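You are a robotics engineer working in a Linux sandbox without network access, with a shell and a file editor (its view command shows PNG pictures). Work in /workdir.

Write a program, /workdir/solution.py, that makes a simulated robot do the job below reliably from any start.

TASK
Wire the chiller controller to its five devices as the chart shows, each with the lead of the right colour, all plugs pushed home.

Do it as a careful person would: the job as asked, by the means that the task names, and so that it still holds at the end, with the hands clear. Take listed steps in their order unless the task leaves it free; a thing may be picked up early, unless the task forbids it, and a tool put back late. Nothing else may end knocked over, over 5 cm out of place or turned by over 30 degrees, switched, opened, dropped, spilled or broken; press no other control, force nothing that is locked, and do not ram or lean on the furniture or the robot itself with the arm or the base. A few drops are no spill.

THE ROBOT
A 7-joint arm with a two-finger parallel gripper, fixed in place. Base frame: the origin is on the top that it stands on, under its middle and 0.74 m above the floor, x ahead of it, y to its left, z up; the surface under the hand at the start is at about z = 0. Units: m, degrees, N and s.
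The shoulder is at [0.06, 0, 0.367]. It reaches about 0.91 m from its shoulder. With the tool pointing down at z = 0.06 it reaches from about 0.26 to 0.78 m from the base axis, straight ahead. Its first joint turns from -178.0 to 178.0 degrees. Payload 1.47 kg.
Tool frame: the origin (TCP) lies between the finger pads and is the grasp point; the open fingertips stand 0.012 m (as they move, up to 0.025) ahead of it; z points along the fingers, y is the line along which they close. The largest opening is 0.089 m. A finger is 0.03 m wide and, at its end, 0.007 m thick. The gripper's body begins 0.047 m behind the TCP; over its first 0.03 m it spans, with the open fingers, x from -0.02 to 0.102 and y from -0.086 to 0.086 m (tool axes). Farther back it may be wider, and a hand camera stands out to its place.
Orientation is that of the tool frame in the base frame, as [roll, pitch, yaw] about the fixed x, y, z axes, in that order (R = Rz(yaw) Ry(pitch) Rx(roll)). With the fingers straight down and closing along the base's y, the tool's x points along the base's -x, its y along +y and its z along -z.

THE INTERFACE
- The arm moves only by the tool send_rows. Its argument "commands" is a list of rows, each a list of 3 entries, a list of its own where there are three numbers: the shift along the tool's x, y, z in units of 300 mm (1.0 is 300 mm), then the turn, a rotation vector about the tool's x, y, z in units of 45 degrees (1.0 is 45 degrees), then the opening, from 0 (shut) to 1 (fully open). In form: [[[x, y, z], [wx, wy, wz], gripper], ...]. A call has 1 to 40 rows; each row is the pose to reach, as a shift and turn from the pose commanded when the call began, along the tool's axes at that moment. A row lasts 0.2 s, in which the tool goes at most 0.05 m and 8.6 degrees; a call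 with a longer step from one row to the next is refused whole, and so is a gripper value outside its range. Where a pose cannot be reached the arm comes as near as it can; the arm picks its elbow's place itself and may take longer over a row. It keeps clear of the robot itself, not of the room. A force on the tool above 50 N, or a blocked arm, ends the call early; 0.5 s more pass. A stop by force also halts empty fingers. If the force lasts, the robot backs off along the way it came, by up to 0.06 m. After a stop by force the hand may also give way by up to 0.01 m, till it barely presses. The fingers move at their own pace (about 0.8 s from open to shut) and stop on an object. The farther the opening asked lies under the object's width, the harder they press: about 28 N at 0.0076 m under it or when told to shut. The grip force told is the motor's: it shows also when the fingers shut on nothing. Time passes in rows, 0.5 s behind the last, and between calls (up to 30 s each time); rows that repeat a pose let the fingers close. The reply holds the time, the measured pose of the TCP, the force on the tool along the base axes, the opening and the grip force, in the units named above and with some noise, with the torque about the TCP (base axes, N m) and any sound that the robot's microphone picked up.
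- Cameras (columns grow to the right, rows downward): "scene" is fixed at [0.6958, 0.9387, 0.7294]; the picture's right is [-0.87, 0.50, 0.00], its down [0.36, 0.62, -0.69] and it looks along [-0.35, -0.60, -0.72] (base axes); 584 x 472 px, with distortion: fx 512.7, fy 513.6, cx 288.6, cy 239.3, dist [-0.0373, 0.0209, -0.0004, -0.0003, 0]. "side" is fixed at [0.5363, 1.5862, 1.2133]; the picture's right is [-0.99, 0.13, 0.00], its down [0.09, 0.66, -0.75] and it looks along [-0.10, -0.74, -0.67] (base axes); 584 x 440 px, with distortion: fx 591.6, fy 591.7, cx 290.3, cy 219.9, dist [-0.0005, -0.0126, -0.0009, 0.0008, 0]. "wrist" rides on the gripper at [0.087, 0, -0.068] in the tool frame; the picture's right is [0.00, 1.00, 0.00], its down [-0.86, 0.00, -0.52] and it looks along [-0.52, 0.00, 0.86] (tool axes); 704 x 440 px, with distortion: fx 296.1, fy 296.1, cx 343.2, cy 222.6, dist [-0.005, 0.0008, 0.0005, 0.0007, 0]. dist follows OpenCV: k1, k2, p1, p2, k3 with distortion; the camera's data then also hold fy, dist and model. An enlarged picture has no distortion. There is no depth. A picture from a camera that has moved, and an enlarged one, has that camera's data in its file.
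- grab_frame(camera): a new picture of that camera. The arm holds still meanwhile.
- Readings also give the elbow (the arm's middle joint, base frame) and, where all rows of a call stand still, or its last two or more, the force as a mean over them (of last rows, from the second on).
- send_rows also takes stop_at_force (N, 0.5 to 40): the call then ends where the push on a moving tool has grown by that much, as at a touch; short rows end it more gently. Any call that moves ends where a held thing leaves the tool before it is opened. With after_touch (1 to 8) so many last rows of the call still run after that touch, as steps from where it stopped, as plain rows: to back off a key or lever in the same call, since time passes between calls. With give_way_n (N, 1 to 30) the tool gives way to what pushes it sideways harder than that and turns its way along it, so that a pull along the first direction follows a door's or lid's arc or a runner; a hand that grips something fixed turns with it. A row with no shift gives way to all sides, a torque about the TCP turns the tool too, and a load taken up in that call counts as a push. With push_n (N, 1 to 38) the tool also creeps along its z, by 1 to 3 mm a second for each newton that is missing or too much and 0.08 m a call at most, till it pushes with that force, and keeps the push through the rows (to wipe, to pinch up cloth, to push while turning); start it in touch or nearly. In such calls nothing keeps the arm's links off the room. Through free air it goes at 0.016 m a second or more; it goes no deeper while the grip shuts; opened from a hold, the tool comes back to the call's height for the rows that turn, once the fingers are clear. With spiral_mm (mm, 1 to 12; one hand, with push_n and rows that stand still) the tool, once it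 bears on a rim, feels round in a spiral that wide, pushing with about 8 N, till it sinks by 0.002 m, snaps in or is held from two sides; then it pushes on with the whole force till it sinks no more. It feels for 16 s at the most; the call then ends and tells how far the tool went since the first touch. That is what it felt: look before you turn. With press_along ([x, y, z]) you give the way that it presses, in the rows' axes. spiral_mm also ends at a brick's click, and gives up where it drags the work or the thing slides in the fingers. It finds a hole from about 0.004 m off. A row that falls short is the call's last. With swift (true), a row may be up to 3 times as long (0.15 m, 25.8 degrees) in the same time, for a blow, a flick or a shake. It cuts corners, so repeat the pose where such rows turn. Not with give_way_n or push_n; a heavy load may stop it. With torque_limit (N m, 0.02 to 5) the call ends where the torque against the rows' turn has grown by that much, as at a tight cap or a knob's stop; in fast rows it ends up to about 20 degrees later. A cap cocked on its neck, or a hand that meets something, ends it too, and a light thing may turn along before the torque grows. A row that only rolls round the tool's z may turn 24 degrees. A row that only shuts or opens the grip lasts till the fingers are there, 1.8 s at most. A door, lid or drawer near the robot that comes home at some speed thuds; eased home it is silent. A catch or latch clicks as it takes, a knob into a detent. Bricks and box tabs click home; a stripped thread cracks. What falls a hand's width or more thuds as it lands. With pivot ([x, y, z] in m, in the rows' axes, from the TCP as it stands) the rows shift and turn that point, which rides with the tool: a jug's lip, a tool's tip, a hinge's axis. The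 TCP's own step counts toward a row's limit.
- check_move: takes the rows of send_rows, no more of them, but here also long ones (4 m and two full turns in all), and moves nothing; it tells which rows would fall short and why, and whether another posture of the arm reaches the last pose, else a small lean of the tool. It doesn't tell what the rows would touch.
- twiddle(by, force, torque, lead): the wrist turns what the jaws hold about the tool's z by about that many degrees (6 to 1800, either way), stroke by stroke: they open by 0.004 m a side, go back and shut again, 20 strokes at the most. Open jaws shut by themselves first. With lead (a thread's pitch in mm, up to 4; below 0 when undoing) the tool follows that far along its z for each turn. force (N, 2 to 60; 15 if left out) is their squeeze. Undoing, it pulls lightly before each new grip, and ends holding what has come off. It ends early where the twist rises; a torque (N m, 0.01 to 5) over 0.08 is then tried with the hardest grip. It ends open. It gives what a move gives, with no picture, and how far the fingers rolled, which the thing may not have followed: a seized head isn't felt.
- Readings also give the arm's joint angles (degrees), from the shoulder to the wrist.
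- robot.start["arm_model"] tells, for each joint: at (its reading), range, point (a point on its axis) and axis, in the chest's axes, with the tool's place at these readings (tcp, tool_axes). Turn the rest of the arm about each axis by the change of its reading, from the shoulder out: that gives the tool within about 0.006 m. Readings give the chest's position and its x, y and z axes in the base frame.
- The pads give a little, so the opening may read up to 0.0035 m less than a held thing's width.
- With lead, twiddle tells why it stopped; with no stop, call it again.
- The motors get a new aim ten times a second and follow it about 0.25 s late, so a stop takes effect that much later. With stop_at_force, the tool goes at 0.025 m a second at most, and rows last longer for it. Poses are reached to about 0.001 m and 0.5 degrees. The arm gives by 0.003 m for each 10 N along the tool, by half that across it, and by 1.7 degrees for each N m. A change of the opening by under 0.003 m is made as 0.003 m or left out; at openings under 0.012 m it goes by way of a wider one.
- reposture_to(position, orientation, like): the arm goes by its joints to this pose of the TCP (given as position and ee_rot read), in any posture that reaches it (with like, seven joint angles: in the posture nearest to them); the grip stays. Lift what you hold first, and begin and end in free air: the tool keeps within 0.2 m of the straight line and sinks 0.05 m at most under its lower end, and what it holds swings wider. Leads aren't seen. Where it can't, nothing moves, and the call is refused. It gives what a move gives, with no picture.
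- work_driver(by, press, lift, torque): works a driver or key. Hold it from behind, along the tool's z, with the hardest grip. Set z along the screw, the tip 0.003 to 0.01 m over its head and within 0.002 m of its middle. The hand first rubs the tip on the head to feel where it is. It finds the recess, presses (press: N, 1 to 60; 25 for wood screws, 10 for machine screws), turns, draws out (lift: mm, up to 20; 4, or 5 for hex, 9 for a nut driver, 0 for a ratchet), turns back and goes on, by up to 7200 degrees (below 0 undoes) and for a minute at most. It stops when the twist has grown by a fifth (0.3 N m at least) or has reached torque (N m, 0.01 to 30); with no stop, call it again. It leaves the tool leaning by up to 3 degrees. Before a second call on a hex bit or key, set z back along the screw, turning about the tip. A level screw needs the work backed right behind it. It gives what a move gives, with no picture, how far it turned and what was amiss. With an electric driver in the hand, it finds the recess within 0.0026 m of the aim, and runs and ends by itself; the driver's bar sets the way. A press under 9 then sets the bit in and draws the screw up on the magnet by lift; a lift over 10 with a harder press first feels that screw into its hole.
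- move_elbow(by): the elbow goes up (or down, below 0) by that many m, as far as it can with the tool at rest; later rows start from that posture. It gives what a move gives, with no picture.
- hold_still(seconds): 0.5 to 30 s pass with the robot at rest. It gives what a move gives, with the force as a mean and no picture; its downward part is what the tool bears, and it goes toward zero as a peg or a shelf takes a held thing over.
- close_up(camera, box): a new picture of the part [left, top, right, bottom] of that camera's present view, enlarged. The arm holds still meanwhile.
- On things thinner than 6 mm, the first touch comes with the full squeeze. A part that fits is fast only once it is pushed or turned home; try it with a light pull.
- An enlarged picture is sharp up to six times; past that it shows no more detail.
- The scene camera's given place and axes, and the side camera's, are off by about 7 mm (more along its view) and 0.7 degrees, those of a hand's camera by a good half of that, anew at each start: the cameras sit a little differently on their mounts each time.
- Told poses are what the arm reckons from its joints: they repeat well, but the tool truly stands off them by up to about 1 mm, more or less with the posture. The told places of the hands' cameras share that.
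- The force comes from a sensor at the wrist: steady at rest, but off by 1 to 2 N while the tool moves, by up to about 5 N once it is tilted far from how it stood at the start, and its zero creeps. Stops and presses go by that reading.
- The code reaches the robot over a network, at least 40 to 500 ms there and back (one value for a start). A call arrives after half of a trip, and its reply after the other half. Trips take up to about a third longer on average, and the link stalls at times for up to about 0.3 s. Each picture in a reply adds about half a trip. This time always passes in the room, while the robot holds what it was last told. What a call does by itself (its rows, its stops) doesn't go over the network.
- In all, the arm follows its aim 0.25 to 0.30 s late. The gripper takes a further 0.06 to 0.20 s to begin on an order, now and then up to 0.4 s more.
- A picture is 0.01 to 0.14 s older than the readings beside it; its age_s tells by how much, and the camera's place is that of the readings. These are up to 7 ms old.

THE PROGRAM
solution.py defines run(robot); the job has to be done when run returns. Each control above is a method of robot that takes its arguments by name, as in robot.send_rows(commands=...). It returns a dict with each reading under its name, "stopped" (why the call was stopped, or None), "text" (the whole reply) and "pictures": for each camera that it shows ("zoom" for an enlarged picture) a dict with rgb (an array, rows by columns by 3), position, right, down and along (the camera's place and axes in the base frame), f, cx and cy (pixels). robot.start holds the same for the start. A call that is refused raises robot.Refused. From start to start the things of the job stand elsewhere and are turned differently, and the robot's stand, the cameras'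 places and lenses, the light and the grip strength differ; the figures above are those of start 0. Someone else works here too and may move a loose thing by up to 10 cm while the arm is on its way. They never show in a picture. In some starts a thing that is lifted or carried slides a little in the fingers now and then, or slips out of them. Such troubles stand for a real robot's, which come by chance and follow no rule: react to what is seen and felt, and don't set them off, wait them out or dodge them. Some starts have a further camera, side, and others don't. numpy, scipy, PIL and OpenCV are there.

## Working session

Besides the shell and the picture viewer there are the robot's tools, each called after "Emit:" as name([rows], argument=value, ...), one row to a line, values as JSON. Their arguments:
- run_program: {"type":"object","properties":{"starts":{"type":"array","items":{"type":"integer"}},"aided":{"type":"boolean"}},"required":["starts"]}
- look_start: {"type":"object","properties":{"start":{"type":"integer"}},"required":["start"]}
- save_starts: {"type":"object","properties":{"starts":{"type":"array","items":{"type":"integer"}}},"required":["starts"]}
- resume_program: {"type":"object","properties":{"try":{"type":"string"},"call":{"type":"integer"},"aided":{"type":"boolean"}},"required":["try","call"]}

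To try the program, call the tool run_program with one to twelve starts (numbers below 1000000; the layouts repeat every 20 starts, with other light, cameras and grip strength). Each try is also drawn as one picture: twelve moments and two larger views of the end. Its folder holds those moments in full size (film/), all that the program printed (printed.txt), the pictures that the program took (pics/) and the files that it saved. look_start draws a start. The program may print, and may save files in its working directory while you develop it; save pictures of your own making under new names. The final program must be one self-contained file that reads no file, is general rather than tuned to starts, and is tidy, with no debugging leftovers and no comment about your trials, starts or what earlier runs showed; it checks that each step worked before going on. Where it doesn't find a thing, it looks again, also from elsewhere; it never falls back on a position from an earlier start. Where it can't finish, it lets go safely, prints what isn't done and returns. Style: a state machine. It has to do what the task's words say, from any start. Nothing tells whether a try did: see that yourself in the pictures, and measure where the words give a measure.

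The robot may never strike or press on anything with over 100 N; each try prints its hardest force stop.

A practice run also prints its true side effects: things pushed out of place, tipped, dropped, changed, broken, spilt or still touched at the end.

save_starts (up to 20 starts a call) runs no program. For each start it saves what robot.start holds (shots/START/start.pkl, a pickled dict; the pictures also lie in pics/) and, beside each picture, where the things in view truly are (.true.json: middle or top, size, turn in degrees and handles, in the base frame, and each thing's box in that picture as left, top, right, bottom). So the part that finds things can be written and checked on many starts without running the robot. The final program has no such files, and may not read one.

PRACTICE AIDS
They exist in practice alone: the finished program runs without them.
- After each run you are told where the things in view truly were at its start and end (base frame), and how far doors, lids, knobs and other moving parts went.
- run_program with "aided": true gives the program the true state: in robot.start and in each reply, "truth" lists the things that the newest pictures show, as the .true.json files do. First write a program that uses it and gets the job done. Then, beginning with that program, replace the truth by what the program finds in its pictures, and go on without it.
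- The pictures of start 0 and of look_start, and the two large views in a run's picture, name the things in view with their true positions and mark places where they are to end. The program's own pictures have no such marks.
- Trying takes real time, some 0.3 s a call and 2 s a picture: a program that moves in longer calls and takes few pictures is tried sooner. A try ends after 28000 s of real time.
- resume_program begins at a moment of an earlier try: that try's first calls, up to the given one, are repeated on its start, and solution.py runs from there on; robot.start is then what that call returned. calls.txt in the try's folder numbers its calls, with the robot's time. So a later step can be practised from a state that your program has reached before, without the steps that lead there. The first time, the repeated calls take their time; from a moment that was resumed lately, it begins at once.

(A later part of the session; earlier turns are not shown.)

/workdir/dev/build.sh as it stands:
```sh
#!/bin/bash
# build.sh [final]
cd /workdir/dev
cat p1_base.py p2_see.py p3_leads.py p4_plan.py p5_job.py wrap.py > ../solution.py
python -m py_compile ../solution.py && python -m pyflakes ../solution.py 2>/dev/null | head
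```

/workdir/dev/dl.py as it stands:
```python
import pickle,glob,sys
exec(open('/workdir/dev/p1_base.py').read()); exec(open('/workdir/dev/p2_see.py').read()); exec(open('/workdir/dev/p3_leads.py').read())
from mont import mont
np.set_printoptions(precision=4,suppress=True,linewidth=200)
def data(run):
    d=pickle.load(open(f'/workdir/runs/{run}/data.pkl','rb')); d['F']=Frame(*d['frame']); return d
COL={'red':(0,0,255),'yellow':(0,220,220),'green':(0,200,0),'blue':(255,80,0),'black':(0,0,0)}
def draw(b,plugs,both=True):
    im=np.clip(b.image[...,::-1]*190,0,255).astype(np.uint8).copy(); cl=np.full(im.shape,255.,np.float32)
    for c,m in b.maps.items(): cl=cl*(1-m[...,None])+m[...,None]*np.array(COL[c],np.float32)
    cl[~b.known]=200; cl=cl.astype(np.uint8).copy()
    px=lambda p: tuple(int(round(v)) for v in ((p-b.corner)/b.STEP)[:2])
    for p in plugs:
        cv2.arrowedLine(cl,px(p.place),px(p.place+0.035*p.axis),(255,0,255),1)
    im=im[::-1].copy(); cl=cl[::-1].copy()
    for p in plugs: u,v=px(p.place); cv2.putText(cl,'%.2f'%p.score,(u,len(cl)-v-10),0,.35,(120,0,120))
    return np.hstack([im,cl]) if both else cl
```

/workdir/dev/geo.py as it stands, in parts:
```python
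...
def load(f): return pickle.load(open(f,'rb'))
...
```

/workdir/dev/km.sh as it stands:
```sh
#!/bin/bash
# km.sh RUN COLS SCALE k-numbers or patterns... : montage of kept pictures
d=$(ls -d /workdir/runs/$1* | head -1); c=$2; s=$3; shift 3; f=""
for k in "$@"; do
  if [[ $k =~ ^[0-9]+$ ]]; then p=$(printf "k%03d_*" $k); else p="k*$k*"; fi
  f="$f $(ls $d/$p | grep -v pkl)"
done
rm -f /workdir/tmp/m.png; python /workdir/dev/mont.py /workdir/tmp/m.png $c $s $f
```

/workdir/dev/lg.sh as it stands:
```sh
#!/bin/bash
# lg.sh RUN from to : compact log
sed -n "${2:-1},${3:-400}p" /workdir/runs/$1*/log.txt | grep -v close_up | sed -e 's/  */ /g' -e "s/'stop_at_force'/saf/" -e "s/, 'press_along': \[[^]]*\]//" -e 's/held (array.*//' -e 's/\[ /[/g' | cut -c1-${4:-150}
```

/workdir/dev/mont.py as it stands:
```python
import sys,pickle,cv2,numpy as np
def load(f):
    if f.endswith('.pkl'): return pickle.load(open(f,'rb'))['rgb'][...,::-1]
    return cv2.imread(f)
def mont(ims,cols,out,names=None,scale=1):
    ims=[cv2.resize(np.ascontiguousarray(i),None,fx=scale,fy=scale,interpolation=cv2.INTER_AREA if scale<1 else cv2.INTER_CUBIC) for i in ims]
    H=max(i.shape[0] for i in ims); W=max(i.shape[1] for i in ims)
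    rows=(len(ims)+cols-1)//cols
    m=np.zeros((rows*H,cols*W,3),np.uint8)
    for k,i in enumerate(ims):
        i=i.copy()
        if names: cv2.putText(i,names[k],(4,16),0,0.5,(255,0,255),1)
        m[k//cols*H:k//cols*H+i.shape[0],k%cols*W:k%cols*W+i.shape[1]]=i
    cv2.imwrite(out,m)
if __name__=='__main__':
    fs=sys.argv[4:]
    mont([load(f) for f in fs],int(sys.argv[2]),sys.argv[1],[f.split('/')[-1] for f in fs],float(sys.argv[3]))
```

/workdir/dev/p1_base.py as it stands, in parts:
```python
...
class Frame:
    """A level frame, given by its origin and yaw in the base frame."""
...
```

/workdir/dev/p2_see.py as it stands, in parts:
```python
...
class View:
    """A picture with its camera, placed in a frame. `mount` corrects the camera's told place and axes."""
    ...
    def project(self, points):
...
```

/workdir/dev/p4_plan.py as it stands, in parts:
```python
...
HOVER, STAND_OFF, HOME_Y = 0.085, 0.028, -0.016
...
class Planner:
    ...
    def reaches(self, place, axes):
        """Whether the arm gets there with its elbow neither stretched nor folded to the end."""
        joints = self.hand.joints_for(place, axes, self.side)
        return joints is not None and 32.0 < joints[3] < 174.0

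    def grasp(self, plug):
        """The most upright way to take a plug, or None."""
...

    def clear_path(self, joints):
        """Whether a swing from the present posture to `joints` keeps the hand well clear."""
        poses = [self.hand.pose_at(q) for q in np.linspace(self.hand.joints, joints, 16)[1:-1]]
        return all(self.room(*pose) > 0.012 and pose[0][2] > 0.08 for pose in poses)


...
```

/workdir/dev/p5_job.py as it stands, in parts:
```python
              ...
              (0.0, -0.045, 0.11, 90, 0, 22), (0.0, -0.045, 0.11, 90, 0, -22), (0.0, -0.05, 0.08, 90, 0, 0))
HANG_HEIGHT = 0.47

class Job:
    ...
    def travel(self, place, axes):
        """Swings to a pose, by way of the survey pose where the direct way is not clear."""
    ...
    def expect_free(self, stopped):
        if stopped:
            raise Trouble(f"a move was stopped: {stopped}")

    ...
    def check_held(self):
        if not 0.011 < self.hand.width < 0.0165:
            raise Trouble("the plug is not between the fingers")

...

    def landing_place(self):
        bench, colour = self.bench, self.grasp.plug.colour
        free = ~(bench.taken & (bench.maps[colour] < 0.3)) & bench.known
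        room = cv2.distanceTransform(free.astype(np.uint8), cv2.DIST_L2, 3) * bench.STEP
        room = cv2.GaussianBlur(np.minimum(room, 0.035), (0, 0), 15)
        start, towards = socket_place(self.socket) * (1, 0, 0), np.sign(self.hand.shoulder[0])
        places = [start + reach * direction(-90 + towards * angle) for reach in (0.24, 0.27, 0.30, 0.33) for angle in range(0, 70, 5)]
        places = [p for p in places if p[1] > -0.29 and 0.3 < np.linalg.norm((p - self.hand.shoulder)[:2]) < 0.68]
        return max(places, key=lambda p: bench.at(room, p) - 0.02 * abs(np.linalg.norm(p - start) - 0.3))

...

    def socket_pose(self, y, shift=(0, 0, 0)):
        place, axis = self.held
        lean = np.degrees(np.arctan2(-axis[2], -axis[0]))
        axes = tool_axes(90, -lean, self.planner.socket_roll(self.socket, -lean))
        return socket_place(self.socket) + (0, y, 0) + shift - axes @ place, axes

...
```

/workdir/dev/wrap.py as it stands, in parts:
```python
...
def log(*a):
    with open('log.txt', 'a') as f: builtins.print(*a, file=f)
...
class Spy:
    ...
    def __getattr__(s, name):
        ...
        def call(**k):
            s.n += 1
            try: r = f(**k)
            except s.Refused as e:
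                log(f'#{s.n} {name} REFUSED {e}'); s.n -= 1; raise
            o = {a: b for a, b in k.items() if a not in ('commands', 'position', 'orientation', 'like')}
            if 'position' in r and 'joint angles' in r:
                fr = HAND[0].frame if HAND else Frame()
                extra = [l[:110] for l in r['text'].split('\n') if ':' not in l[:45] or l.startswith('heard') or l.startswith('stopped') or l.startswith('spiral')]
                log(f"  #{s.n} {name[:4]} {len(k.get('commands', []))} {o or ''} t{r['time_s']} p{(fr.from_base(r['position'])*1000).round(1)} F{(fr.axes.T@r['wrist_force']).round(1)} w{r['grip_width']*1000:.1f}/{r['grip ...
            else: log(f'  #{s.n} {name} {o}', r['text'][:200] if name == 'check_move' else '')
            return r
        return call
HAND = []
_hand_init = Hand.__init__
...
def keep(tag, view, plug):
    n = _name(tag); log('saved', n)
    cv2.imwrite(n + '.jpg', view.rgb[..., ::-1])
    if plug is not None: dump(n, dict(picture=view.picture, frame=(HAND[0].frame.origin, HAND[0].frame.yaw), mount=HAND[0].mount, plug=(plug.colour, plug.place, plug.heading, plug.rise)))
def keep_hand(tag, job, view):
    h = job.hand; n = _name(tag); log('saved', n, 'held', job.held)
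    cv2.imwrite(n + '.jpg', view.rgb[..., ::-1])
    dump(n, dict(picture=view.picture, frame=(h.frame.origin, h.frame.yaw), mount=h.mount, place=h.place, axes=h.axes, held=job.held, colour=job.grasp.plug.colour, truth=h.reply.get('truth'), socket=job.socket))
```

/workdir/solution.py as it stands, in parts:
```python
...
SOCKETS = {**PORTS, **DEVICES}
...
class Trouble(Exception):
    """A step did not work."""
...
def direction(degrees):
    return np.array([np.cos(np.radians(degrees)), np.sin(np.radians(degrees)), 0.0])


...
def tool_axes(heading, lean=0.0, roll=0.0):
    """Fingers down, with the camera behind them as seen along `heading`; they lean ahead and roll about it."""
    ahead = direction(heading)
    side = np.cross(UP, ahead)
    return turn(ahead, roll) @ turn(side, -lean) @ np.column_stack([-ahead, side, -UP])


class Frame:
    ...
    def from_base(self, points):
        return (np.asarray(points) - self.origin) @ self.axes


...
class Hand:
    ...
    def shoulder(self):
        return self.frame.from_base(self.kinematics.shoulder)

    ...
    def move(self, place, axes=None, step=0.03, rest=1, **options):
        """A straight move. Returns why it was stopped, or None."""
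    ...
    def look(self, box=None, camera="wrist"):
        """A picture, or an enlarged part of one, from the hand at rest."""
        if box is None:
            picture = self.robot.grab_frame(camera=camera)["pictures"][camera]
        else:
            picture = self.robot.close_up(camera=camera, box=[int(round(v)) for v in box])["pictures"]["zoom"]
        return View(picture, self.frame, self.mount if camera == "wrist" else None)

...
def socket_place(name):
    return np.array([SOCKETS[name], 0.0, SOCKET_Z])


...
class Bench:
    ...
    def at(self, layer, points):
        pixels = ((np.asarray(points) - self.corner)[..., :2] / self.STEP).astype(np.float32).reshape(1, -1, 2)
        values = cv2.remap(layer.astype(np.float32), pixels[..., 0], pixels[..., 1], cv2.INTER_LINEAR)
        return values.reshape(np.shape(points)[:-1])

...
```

View /workdir/tmp/m.png

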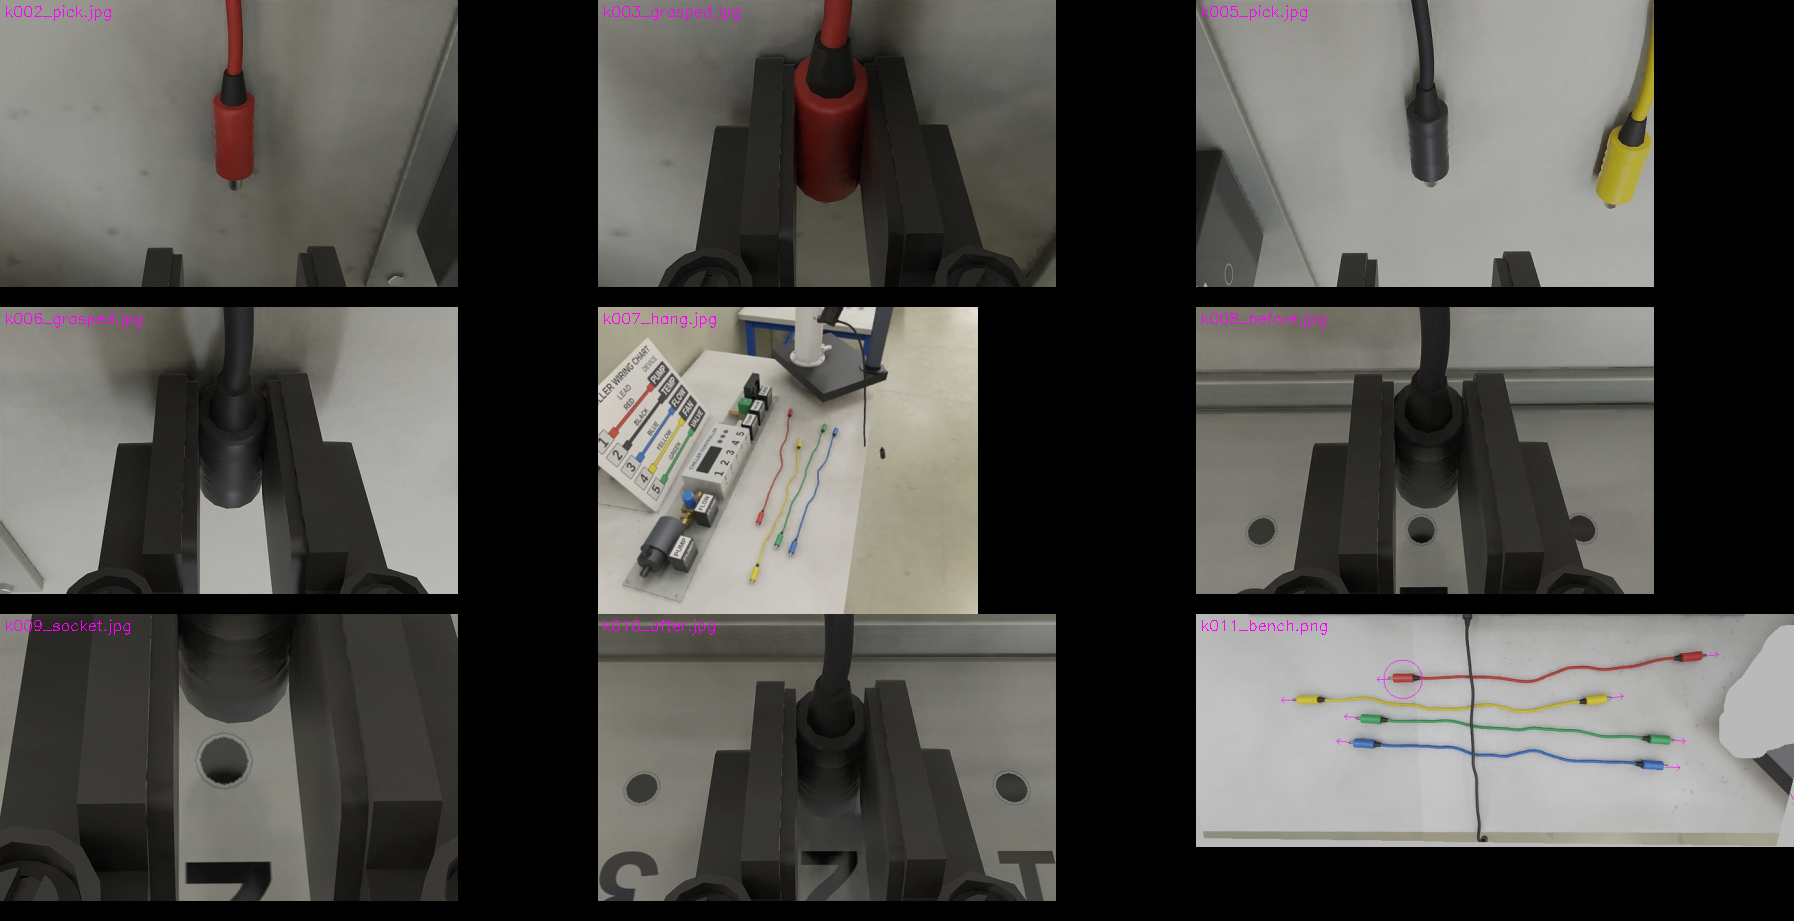

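```bash
cd /workdir/dev
python - <<'EOF'
s=open('p5_job.py').read()
a=s.index("    def landing_place(self):"); b=s.index("    def socket_pose(self")
s=s[:a]+'''    def landing(self):
        """A free place near the bench's front for a lead's second plug, and the socket for its first."""
        bench, colour, towards = self.bench, self.grasp.plug.colour, np.sign(self.hand.shoulder[0])
        free = ~(bench.taken & (bench.maps[colour] < 0.3)) & bench.known
        room = cv2.distanceTransform(free.astype(np.uint8), cv2.DIST_L2, 3) * bench.STEP
        room = cv2.GaussianBlur(np.minimum(room, 0.035), (0, 0), 12)
        socket = min(self.wiring[colour], key=lambda name: towards * SOCKETS[name])
        start = socket_place(socket) * (1, 0, 0)
        places = [start + reach * direction(-90 + towards * angle)
                  for reach in (0.24, 0.27, 0.30, 0.33) for angle in range(10, 70, 4)]
        places = [p for p in places if -0.29 < p[1] < -0.15 and 0.3 < np.linalg.norm((p - self.hand.shoulder)[:2]) < 0.68]
        return max(places, key=lambda p: bench.at(room, p) - 0.02 * abs(np.linalg.norm(p - start) - 0.3)), socket

    def tow(self, x, y):
        """Moves slowly so that the cord hangs down over a place."""
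        hand = self.hand
        place = np.array([x, y + CORD_DROP, TOW_HEIGHT])
        self.expect_free(hand.move(place, self.planner.facing_panel(place), step=0.018))
        self.check_held()
        v = hand.look(camera='scene'); keep('tow', v, None); truth_log(self)

    def lay_out(self):
        """Draws the lead out from under the others and tows its other plug to a free place."""
        hand, plug, towards = self.hand, self.grasp.plug, np.sign(self.hand.shoulder[0])
        landing, self.socket = self.landing()
        log('landing', landing)
        place = np.array([towards * np.clip(towards * plug.place[0], -0.2, 0.25), min(plug.place[1], -0.1), 0.17])
        self.travel(place, self.planner.facing_panel(place))
        self.check_held()
        self.tow(place[0], -0.29)
        if towards * (place[0] - landing[0]) < 0.1:
            self.tow(towards * min(towards * landing[0] + 0.18, 0.3), -0.29)
        self.tow(landing[0] - towards * TOW_LAG, landing[1])
        place, axes = self.socket_pose(HOME_Y - STAND_OFF)
        self.expect_free(hand.move(place - 0.1 * axes[:, 2], axes, step=0.018))
        return self.carry

'''+s[b:]
s=s.replace("HANG_HEIGHT = 0.47","TOW_HEIGHT, TOW_LAG, CORD_DROP = 0.39, 0.12, 0.05")
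open('p5_job.py','w').write(s)
s=open('p4_plan.py').read()
s=s.replace('''    def clear_path(self''','''    def facing_panel(self, place):
        """The most upright axes with which the hand faces the panel at a place in the air."""
        for roll in sorted(range(-70, 71, 10), key=abs):
            if self.reaches(place, tool_axes(90, 10, roll)):
                return tool_axes(90, 10, roll)
        raise Trouble("a place is out of reach")

    def clear_path(self''')
open('p4_plan.py','w').write(s)
EOF
cat >> wrap.py <<'EOF'
def truth_plugs(reply):
    t = reply.get('truth') or []
    if isinstance(t, dict): t = t.get('things', [])
    return [(x['name'].split()[0], HAND[0].frame.from_base(x['centre'])) for x in t if 'plug' in x['name']]
def truth_log(job):
    log('   truth', [(p * 1000).round().tolist() for c, p in truth_plugs(job.hand.reply if False else LAST[0]) if c == job.grasp.plug.colour])
EOF
python - <<'EOF'
s=open('wrap.py').read()
s=s.replace("            o = {a: b","            LAST[0] = r\n            o = {a: b").replace("HAND = []","HAND = []; LAST = [None]").replace("truth=h.reply.get('truth')","truth=truth_plugs(LAST[0])").replace("job.hand.reply if False else ","")
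open('wrap.py','w').write(s)
EOF
./build.sh
```

```text
(no output)
```

Emit:
run_program(starts=[0], aided=true)

```text
start 0: the program ran to its end; ended at 442 s after 279 calls; force stops 0; side effects: none; picture: runs/011_start0/film.png
truly, at the start (base frame, m): red lead middle [0.359, 0.308, 0.003]; red plug middle [0.502, 0.475, 0.007], turned -40.0 degrees; red plug middle [0.216, 0.141, 0.007], turned -40.0 degrees; blue lead middle [0.307, 0.444, 0.003]; blue plug middle [0.473, 0.588, 0.007], turned 130.0 degrees; blue plug middle [0.141, 0.3, 0.007], turned -49.0 degrees; black lead middle [0.46, 0.384, 0.003]; black plug middle [0.617, 0.538, 0.007], turned -46.0 degrees; black plug middle [0.302, 0.232, 0.007], turned 133.0 degrees; green lead middle [0.327, 0.409, 0.003]; green plug middle [0.492, 0.554, 0.007], turned -49.0 degrees; green plug middle [0.161, 0.265, 0.007], turned 131.0 degrees; yellow lead middle [0.426, 0.446, 0.003]; yellow plug middle [0.581, 0.601, 0.007], turned 135.0 degrees; yellow plug middle [0.271, 0.29, 0.007], turned -45.0 degrees; wiring chart middle [0.664, 0.102, 0.133], turned -130.0 degrees
truly, at the end (base frame, m): red lead middle [0.527, 0.514, 0.019]; red plug middle [0.678, 0.517, 0.04], turned 45.0 degrees; red plug middle [0.525, 0.366, 0.041], turned 39.0 degrees; blue lead middle [0.454, 0.448, 0.019]; blue plug middle [0.47, 0.308, 0.04], turned 36.0 degrees; blue plug middle [0.591, 0.43, 0.04], turned 54.0 degrees; black lead middle [0.349, 0.336, 0.015]; black plug middle [0.498, 0.336, 0.04], turned -133.0 degrees; black plug middle [0.358, 0.196, 0.039], turned -147.0 degrees; green lead middle [0.28, 0.276, 0.019]; green plug middle [0.305, 0.143, 0.04], turned 40.0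 degrees; green plug middle [0.413, 0.252, 0.039], turned 147.0 degrees; yellow lead middle [0.269, 0.25, 0.022]; yellow plug middle [0.242, 0.087, 0.042], turned 106.0 degrees; yellow plug middle [0.442, 0.301, 0.012], turned 59.0 degrees
no snap 1
no snap 4
no snap FAN
```

```bash
cd /workdir; dev/km.sh 011 2 0.95 bench; grep -E '^(pick|gap|socket|touch|push|landing|TROUBLE|detour|   truth)' runs/011_start0/log.txt | cut -c1-100 | sed 's/  */ /g' | tr '\n' ';' | sed 's/;pick/\npick/g'
```

```text
pick black moved [ 6.5891 -1.392 0. ] 4.6 s 1.02 0.66;gap 0.8 width 13.6;landing [ 0.0527 -0.2853 0. ]; truth [[-208.0, -230.0, 368.0], [-125.0, -186.0, 20.0]]; truth [[233.0, -231.0, 366.0], [146.0, -243.0, 19.0]]; truth [[-68.0, -226.0, 366.0], [75.0, -241.0, 21.0]];socket 2 [0.0043 0. 0.4308];touch y -21.8;push 14 y -16.5
pick black moved [-0.3637 -1.5591 0. ] -0.7 s 1.00 0.61;gap 0.9 width 13.6;socket TEMP [-0.2104 0. -0.8782];touch y -21.7;push 14 y -16.5
pick red moved [1.8445 0.8394 0. ] -1.0 s 1.01 0.89;gap 0.6 width 14.0;landing [-0.129 -0.2858 0. ]; truth [[-146.0, -234.0, 373.0], [-39.0, -204.0, 18.0]]; truth [[51.0, -235.0, 373.0], [-28.0, -202.0, 16.0]]; truth [[-258.0, -231.0, 376.0], [-132.0, -195.0, 21.0]];socket PUMP [-0.7116 0. 1.3532];touch y -17.1;push 14 y -12.1
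pick red moved [2.1664 4.6214 0. ] 1.9 s 0.99 0.55;gap 5.3 width 13.6;socket 1 [-0.378 0. 0.4137];touch y -16.5;push 14 y -15.2;push 20 y -14.7;push 26 y -14.1;push 30 y -11.9
pick green moved [ 1.2983 -1.2317 0. ] 2.9 s 0.96 0.56;gap 0.9 width 14.0;landing [ 0.1727 -0.2853 0. ]; truth [[138.0, -244.0, 17.0], [250.0, -237.0, 373.0]]; truth [[138.0, -244.0, 17.0], [299.0, -236.0, 373.0]]; truth [[138.0, -244.0, 17.0], [53.0, -232.0, 373.0]];socket 5 [-0.2209 0. -0.5791];touch y -18.3;push 14 y -13.6
pick green moved [1.4052 1.1423 0. ] 1.0 s 0.95 0.57;gap 0.9 width 13.6;socket VALVE [-0.1742 0. -0.4787];touch y -18.1;push 14 y -13.8
pick blue moved [-1.7751 -0.3286 0. ] -0.6 s 1.00 0.57;gap 0.8 width 14.0;landing [-0.0798 -0.2853 0. ]; truth [[113.0, -315.0, 17.0], [237.0, -236.0, 373.0]]; truth [[-64.0, -324.0, 19.0], [-206.0, -231.0, 374.0]];socket FLOW [0.1113 0. 0.9304];touch y -16.8;push 14 y -11.4
pick blue moved [3.7837 0.6808 0. ] 1.3 s 1.01 0.57;gap 0.6 width 14.0;socket 3 [-0.2159 0. 0.1857];touch y -17.7;push 14 y -12.7
pick yellow moved [ 2.1724 -0.364 0. ] 2.5 s 0.99 0.51;gap 5.4 width 13.6;landing [ 0.1715 -0.2696 0. ]; truth [[53.0, -174.0, 18.0], [154.0, -236.0, 370.0]]; truth [[129.0, -166.0, 21.0], [300.0, -236.0, 369.0]]; truth [[110.0, -163.0, 15.0], [51.0, -215.0, 370.0]];socket 4 [-0.3896 0. 0.0006];touch y -21.2;push 14 y -21.2;push 20 y -21.2;push 26 y -21.2;push 30 y -20.6
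pick yellow moved [-0.3496 -0.5722 0. ] 1.4 s 1.02 0.80;gap 6.0 width 13.6;socket FAN [-1.6331 0. -1.1368];touch y -24.4;touch y -22.9;push 14 y -22.6;push 20 y -22.1;push 26 y -21.3;push 30 y -20.5;
```

View /workdir/tmp/m.png

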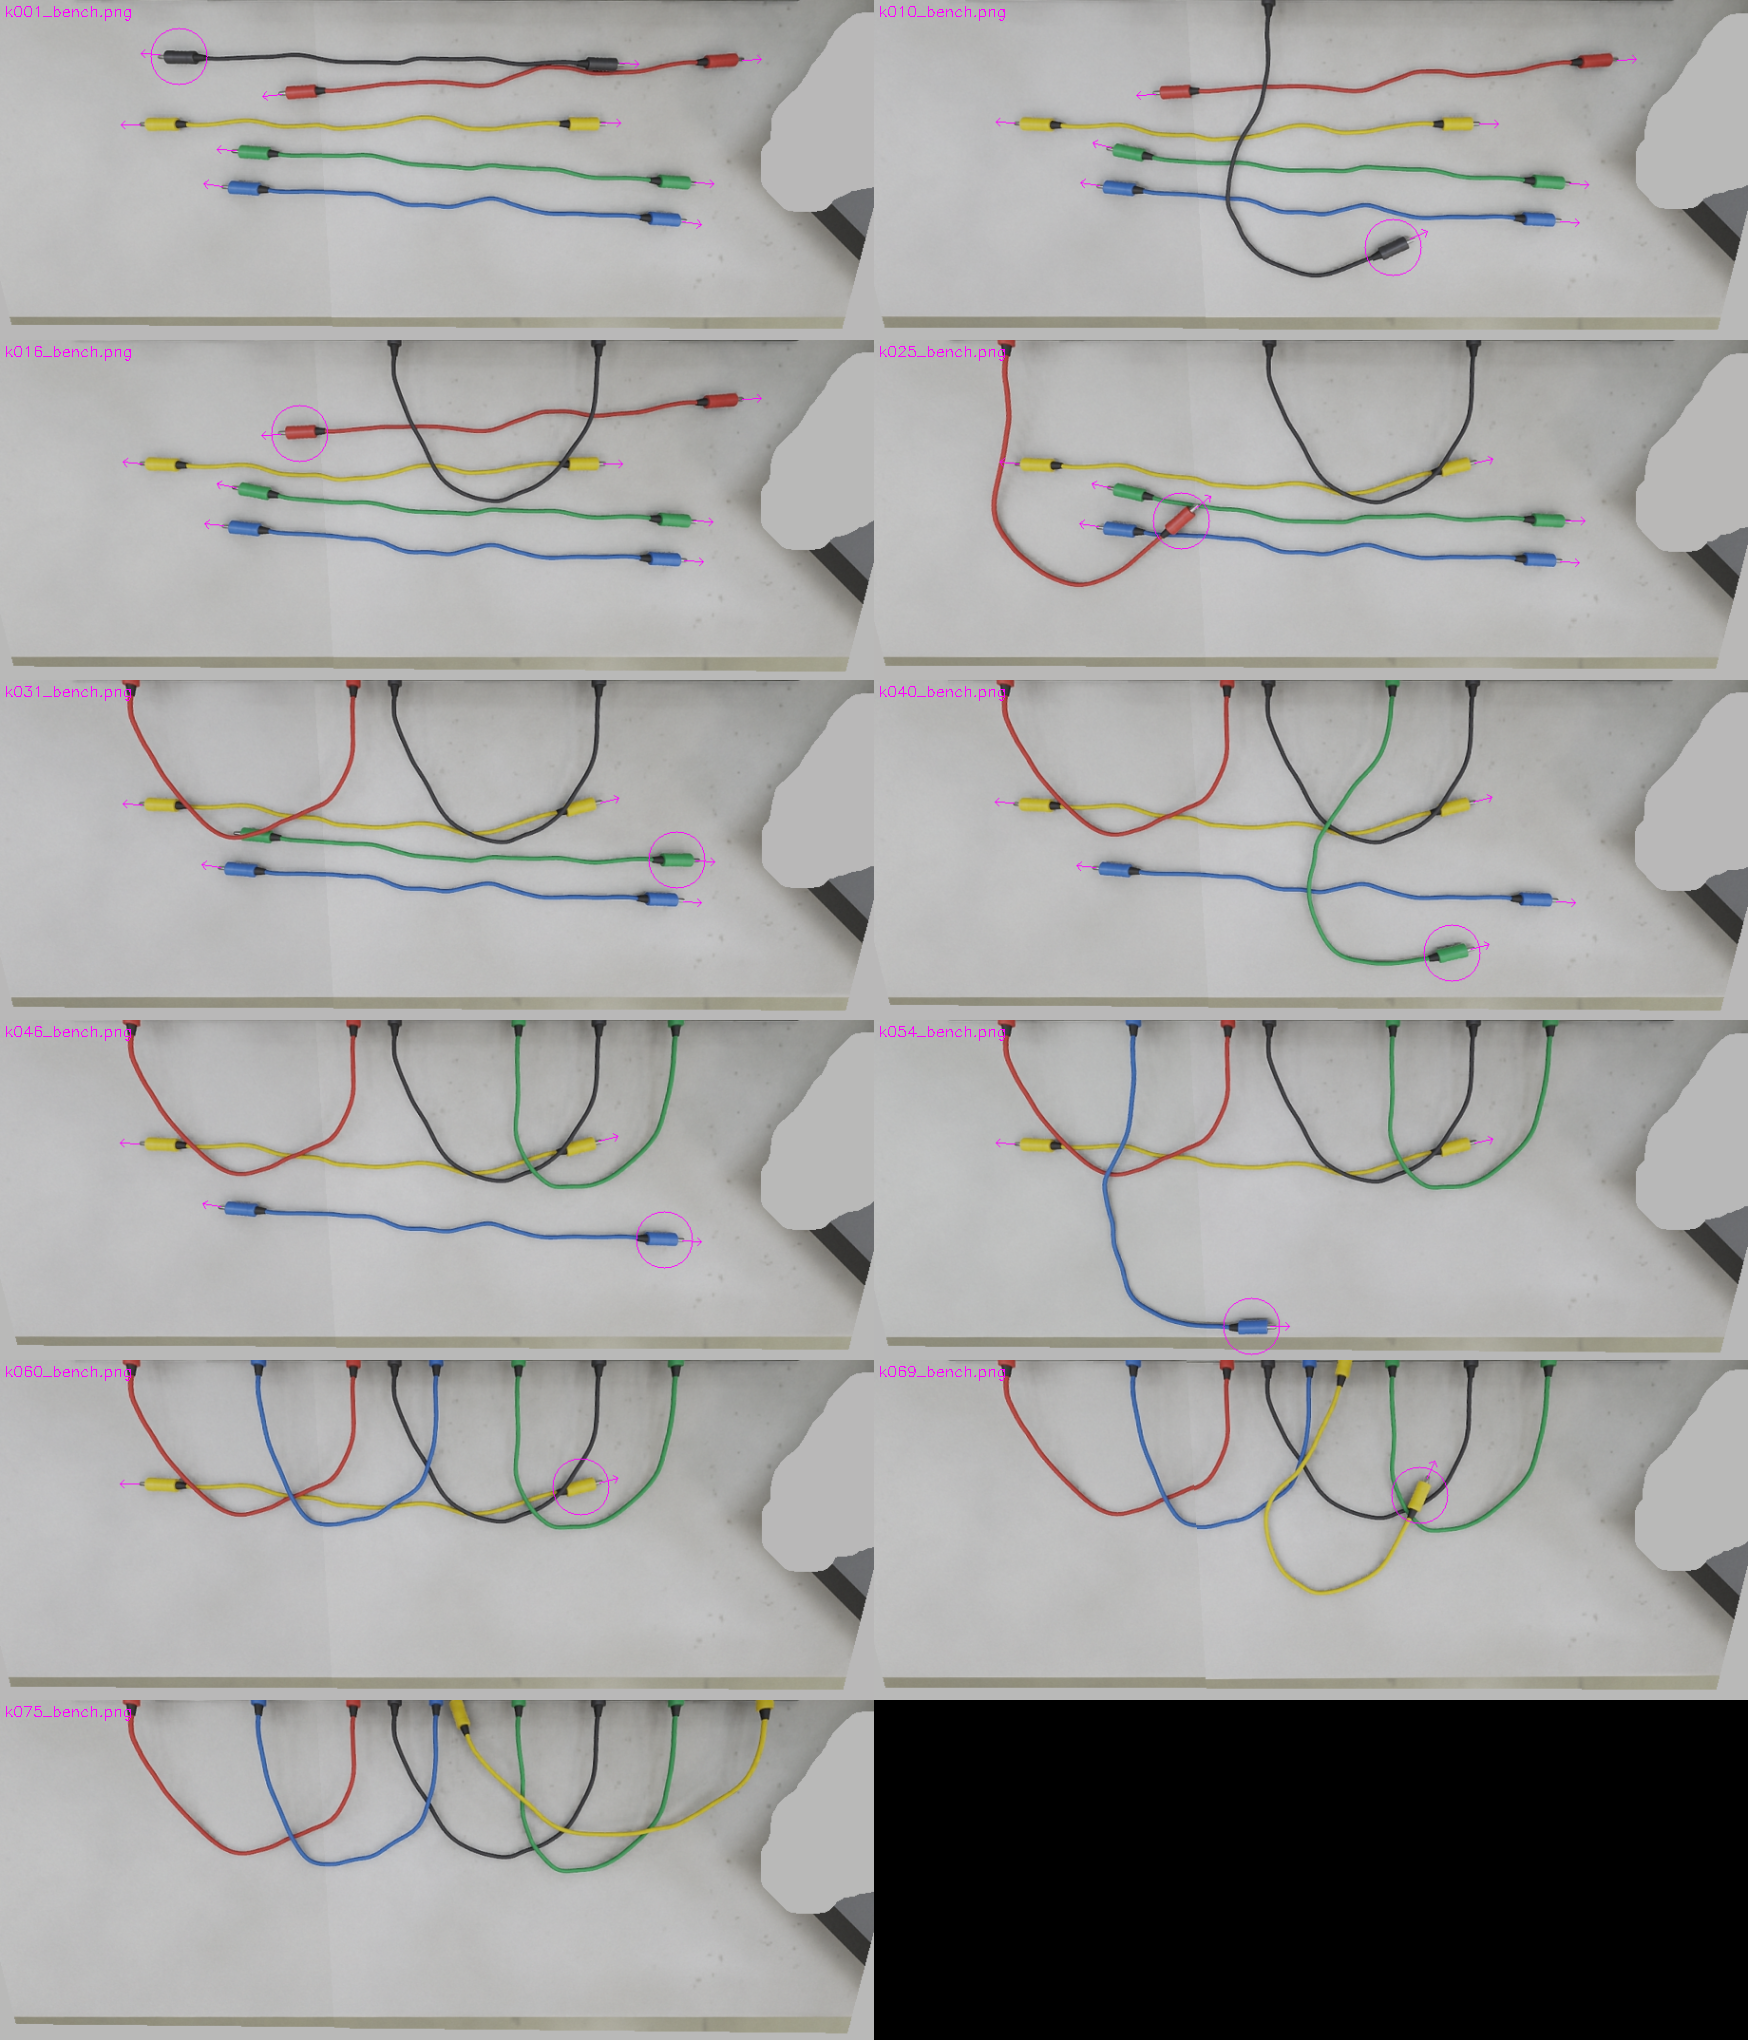

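```bash
cd /workdir/dev
cat > ih.py <<'EOF'
from dl import *
def hands(run, tags=('grasped','before','after')):
    out=[]
    for f in sorted(glob.glob(f'/workdir/runs/{run}*/k*.pkl')):
        if f[:-4].split('_')[-1] not in tags: continue
        d=pickle.load(open(f,'rb')); d['name']=f.split('/')[-2][:3]+'s'+f.split('/')[-2][9:]+' '+f.split('/')[-1][1:-4]
        c=[(p-d['place'])@d['axes'] for col,p in d['truth'] if col==d['colour']]
        d['true']=min(c,key=np.linalg.norm) if c else np.full(3,np.nan)
        d['view']=View(d['picture'],Frame(*d['frame']),d['mount'])
        out.append(d)
    return out
if __name__=='__main__':
    for d in hands(sys.argv[1]):
        if 'grasped' in d['name']: print(); print(d['name'],d['colour'],'exp',(d['held'][0]*1000).round(1)[[0,2]],end=' ')
        print((d['true']*1000).round(1),end=' ')
EOF
python ih.py 011; ./km.sh 011 5 0.5 grasped before
```

```text
011s0 003_grasped black exp [-4.2 24.5] [-5.4 -0.3 25. ] [-5.  -0.  25.1] [-5.2 -0.  25.3] 
011s0 012_grasped black exp [-3.9 18.1] [-3.3 -0.1 18.2] [-3.4 -0.1 18.5] [-3.6  0.1 18.1] 
011s0 018_grasped red exp [-4.  18.2] [-2.4  0.5 18. ] [-2.   0.2 18. ] [-2.   0.5 18. ] 
011s0 027_grasped red exp [-4.2 23.3] [ 1.1  0.4 21.6] [ 0.5  0.5 20.9] [ 1.1  0.5 20.8] 
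011s0 033_grasped green exp [-3.4 18.1] [ 0.2 -0.4 18.2] [-0.7  0.2 18.2] [-0.1  0.6 18.1] 
011s0 042_grasped green exp [-3.7 18. ] [-0.1  0.1 18.1] [ 0.   0.1 18.3] [-0.2  0.4 17.6] 
011s0 048_grasped blue exp [-3.9 18.1] [-0.8 -0.2 18.1] [-1.2  0.  18.3] [-0.4  0.3 18.4] 
011s0 056_grasped blue exp [-4.3 18.1] [-0.6 -0.3 17.9] [-1.   0.5 17.7] [-1.4  0.5 18.2] 
011s0 062_grasped yellow exp [-4.2 23.7] [-0.  -0.2 20.9] [ 0.4 -0.1 21.3] [ 0.9  0.3 21.3] 
011s0 071_grasped yellow exp [-4.  23.9] [-2.6 -0.  21.1] [-3.1  0.2 20.6] [-2.3  0.1 20.3] 
```

View /workdir/tmp/m.png

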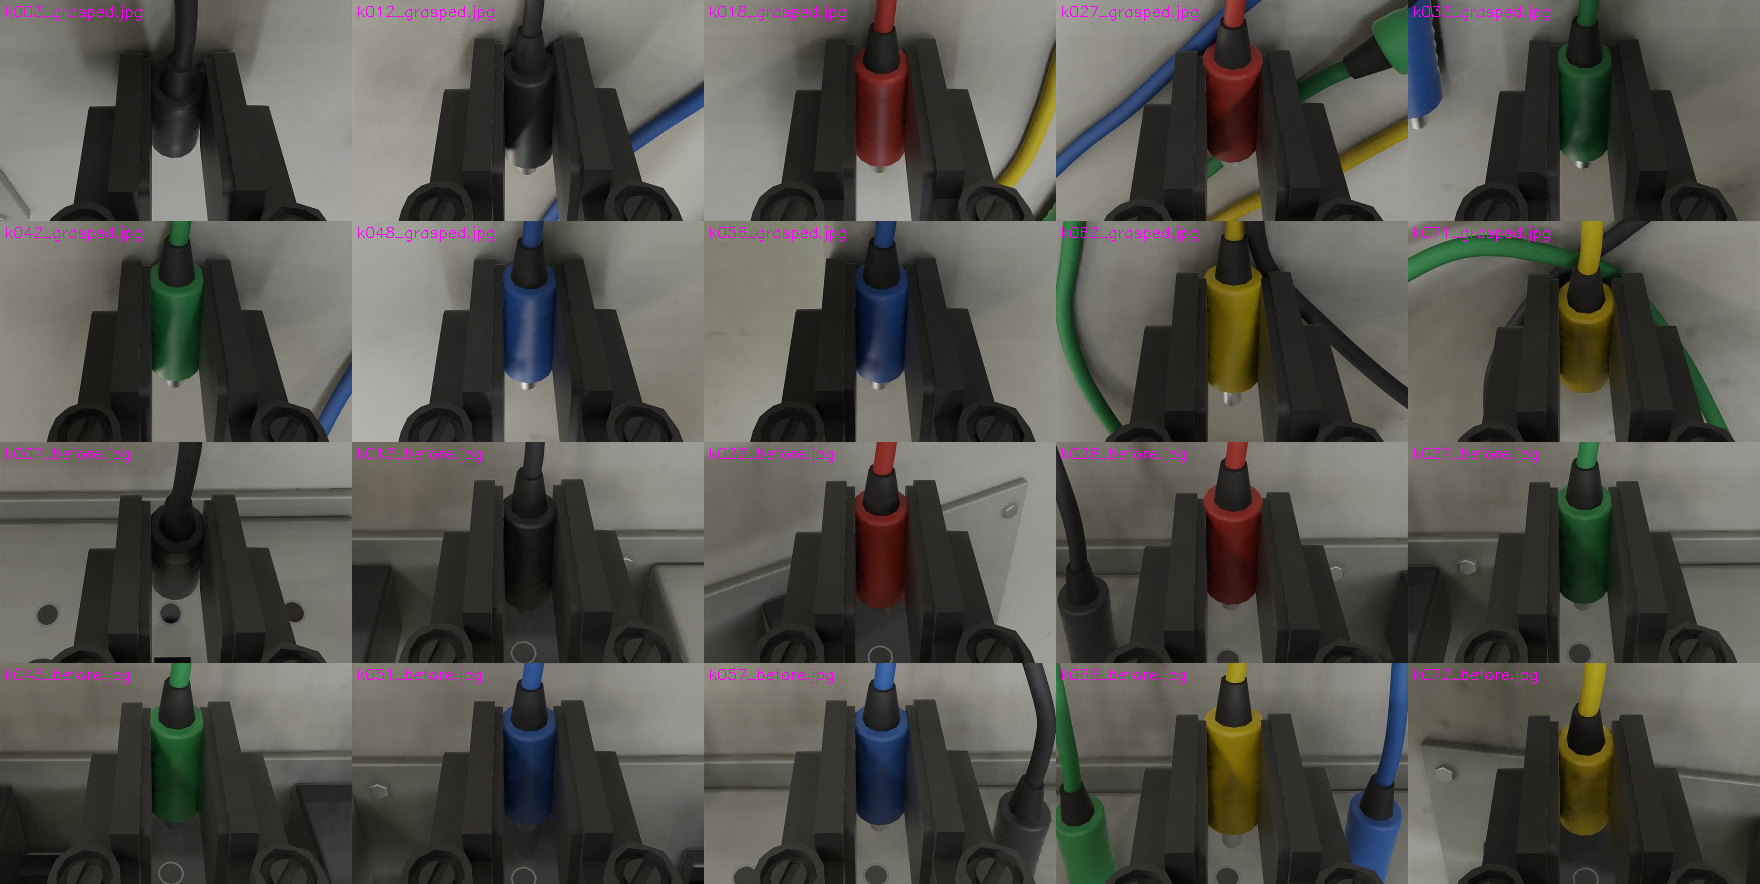

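```bash
cd /workdir/dev; cat > t2.py <<'EOF'
from ih import *
ims=[]
for d in hands('011'):
    if d['name'].split()[1] not in ('012_grasped','013_before','007_before','043_before','057_before'): continue
    v=d['view']; im=(np.clip(v.rgb/255.*1.5,0,1)**0.6*255).astype(np.uint8)[...,::-1].copy()
    im=cv2.resize(im,None,fx=2,fy=2,interpolation=cv2.INTER_CUBIC)
    P=d['place']+d['axes']@(d['true']*(1,0,1)); ax=d['axes']@d['held'][1]; side=d['axes'][:,1]; up=np.cross(ax,side)
    for s,r in ((.015,.0065),(-.015,.0065),(-.015,.0045),(-.025,.003),(.025,.003)):
        a=np.radians(np.arange(0,360,15))[:,None]
        for u in v.project(P+s*ax+r*(np.cos(a)*side+np.sin(a)*up)): cv2.circle(im,tuple(((u+.5)*2-.5).round().astype(int)),1,(255,0,255),-1)
    ims.append(im[20:780,540:890])
mont(ims,5,'../tmp/m.png')
EOF
python t2.py
```

```text
(no output)
```

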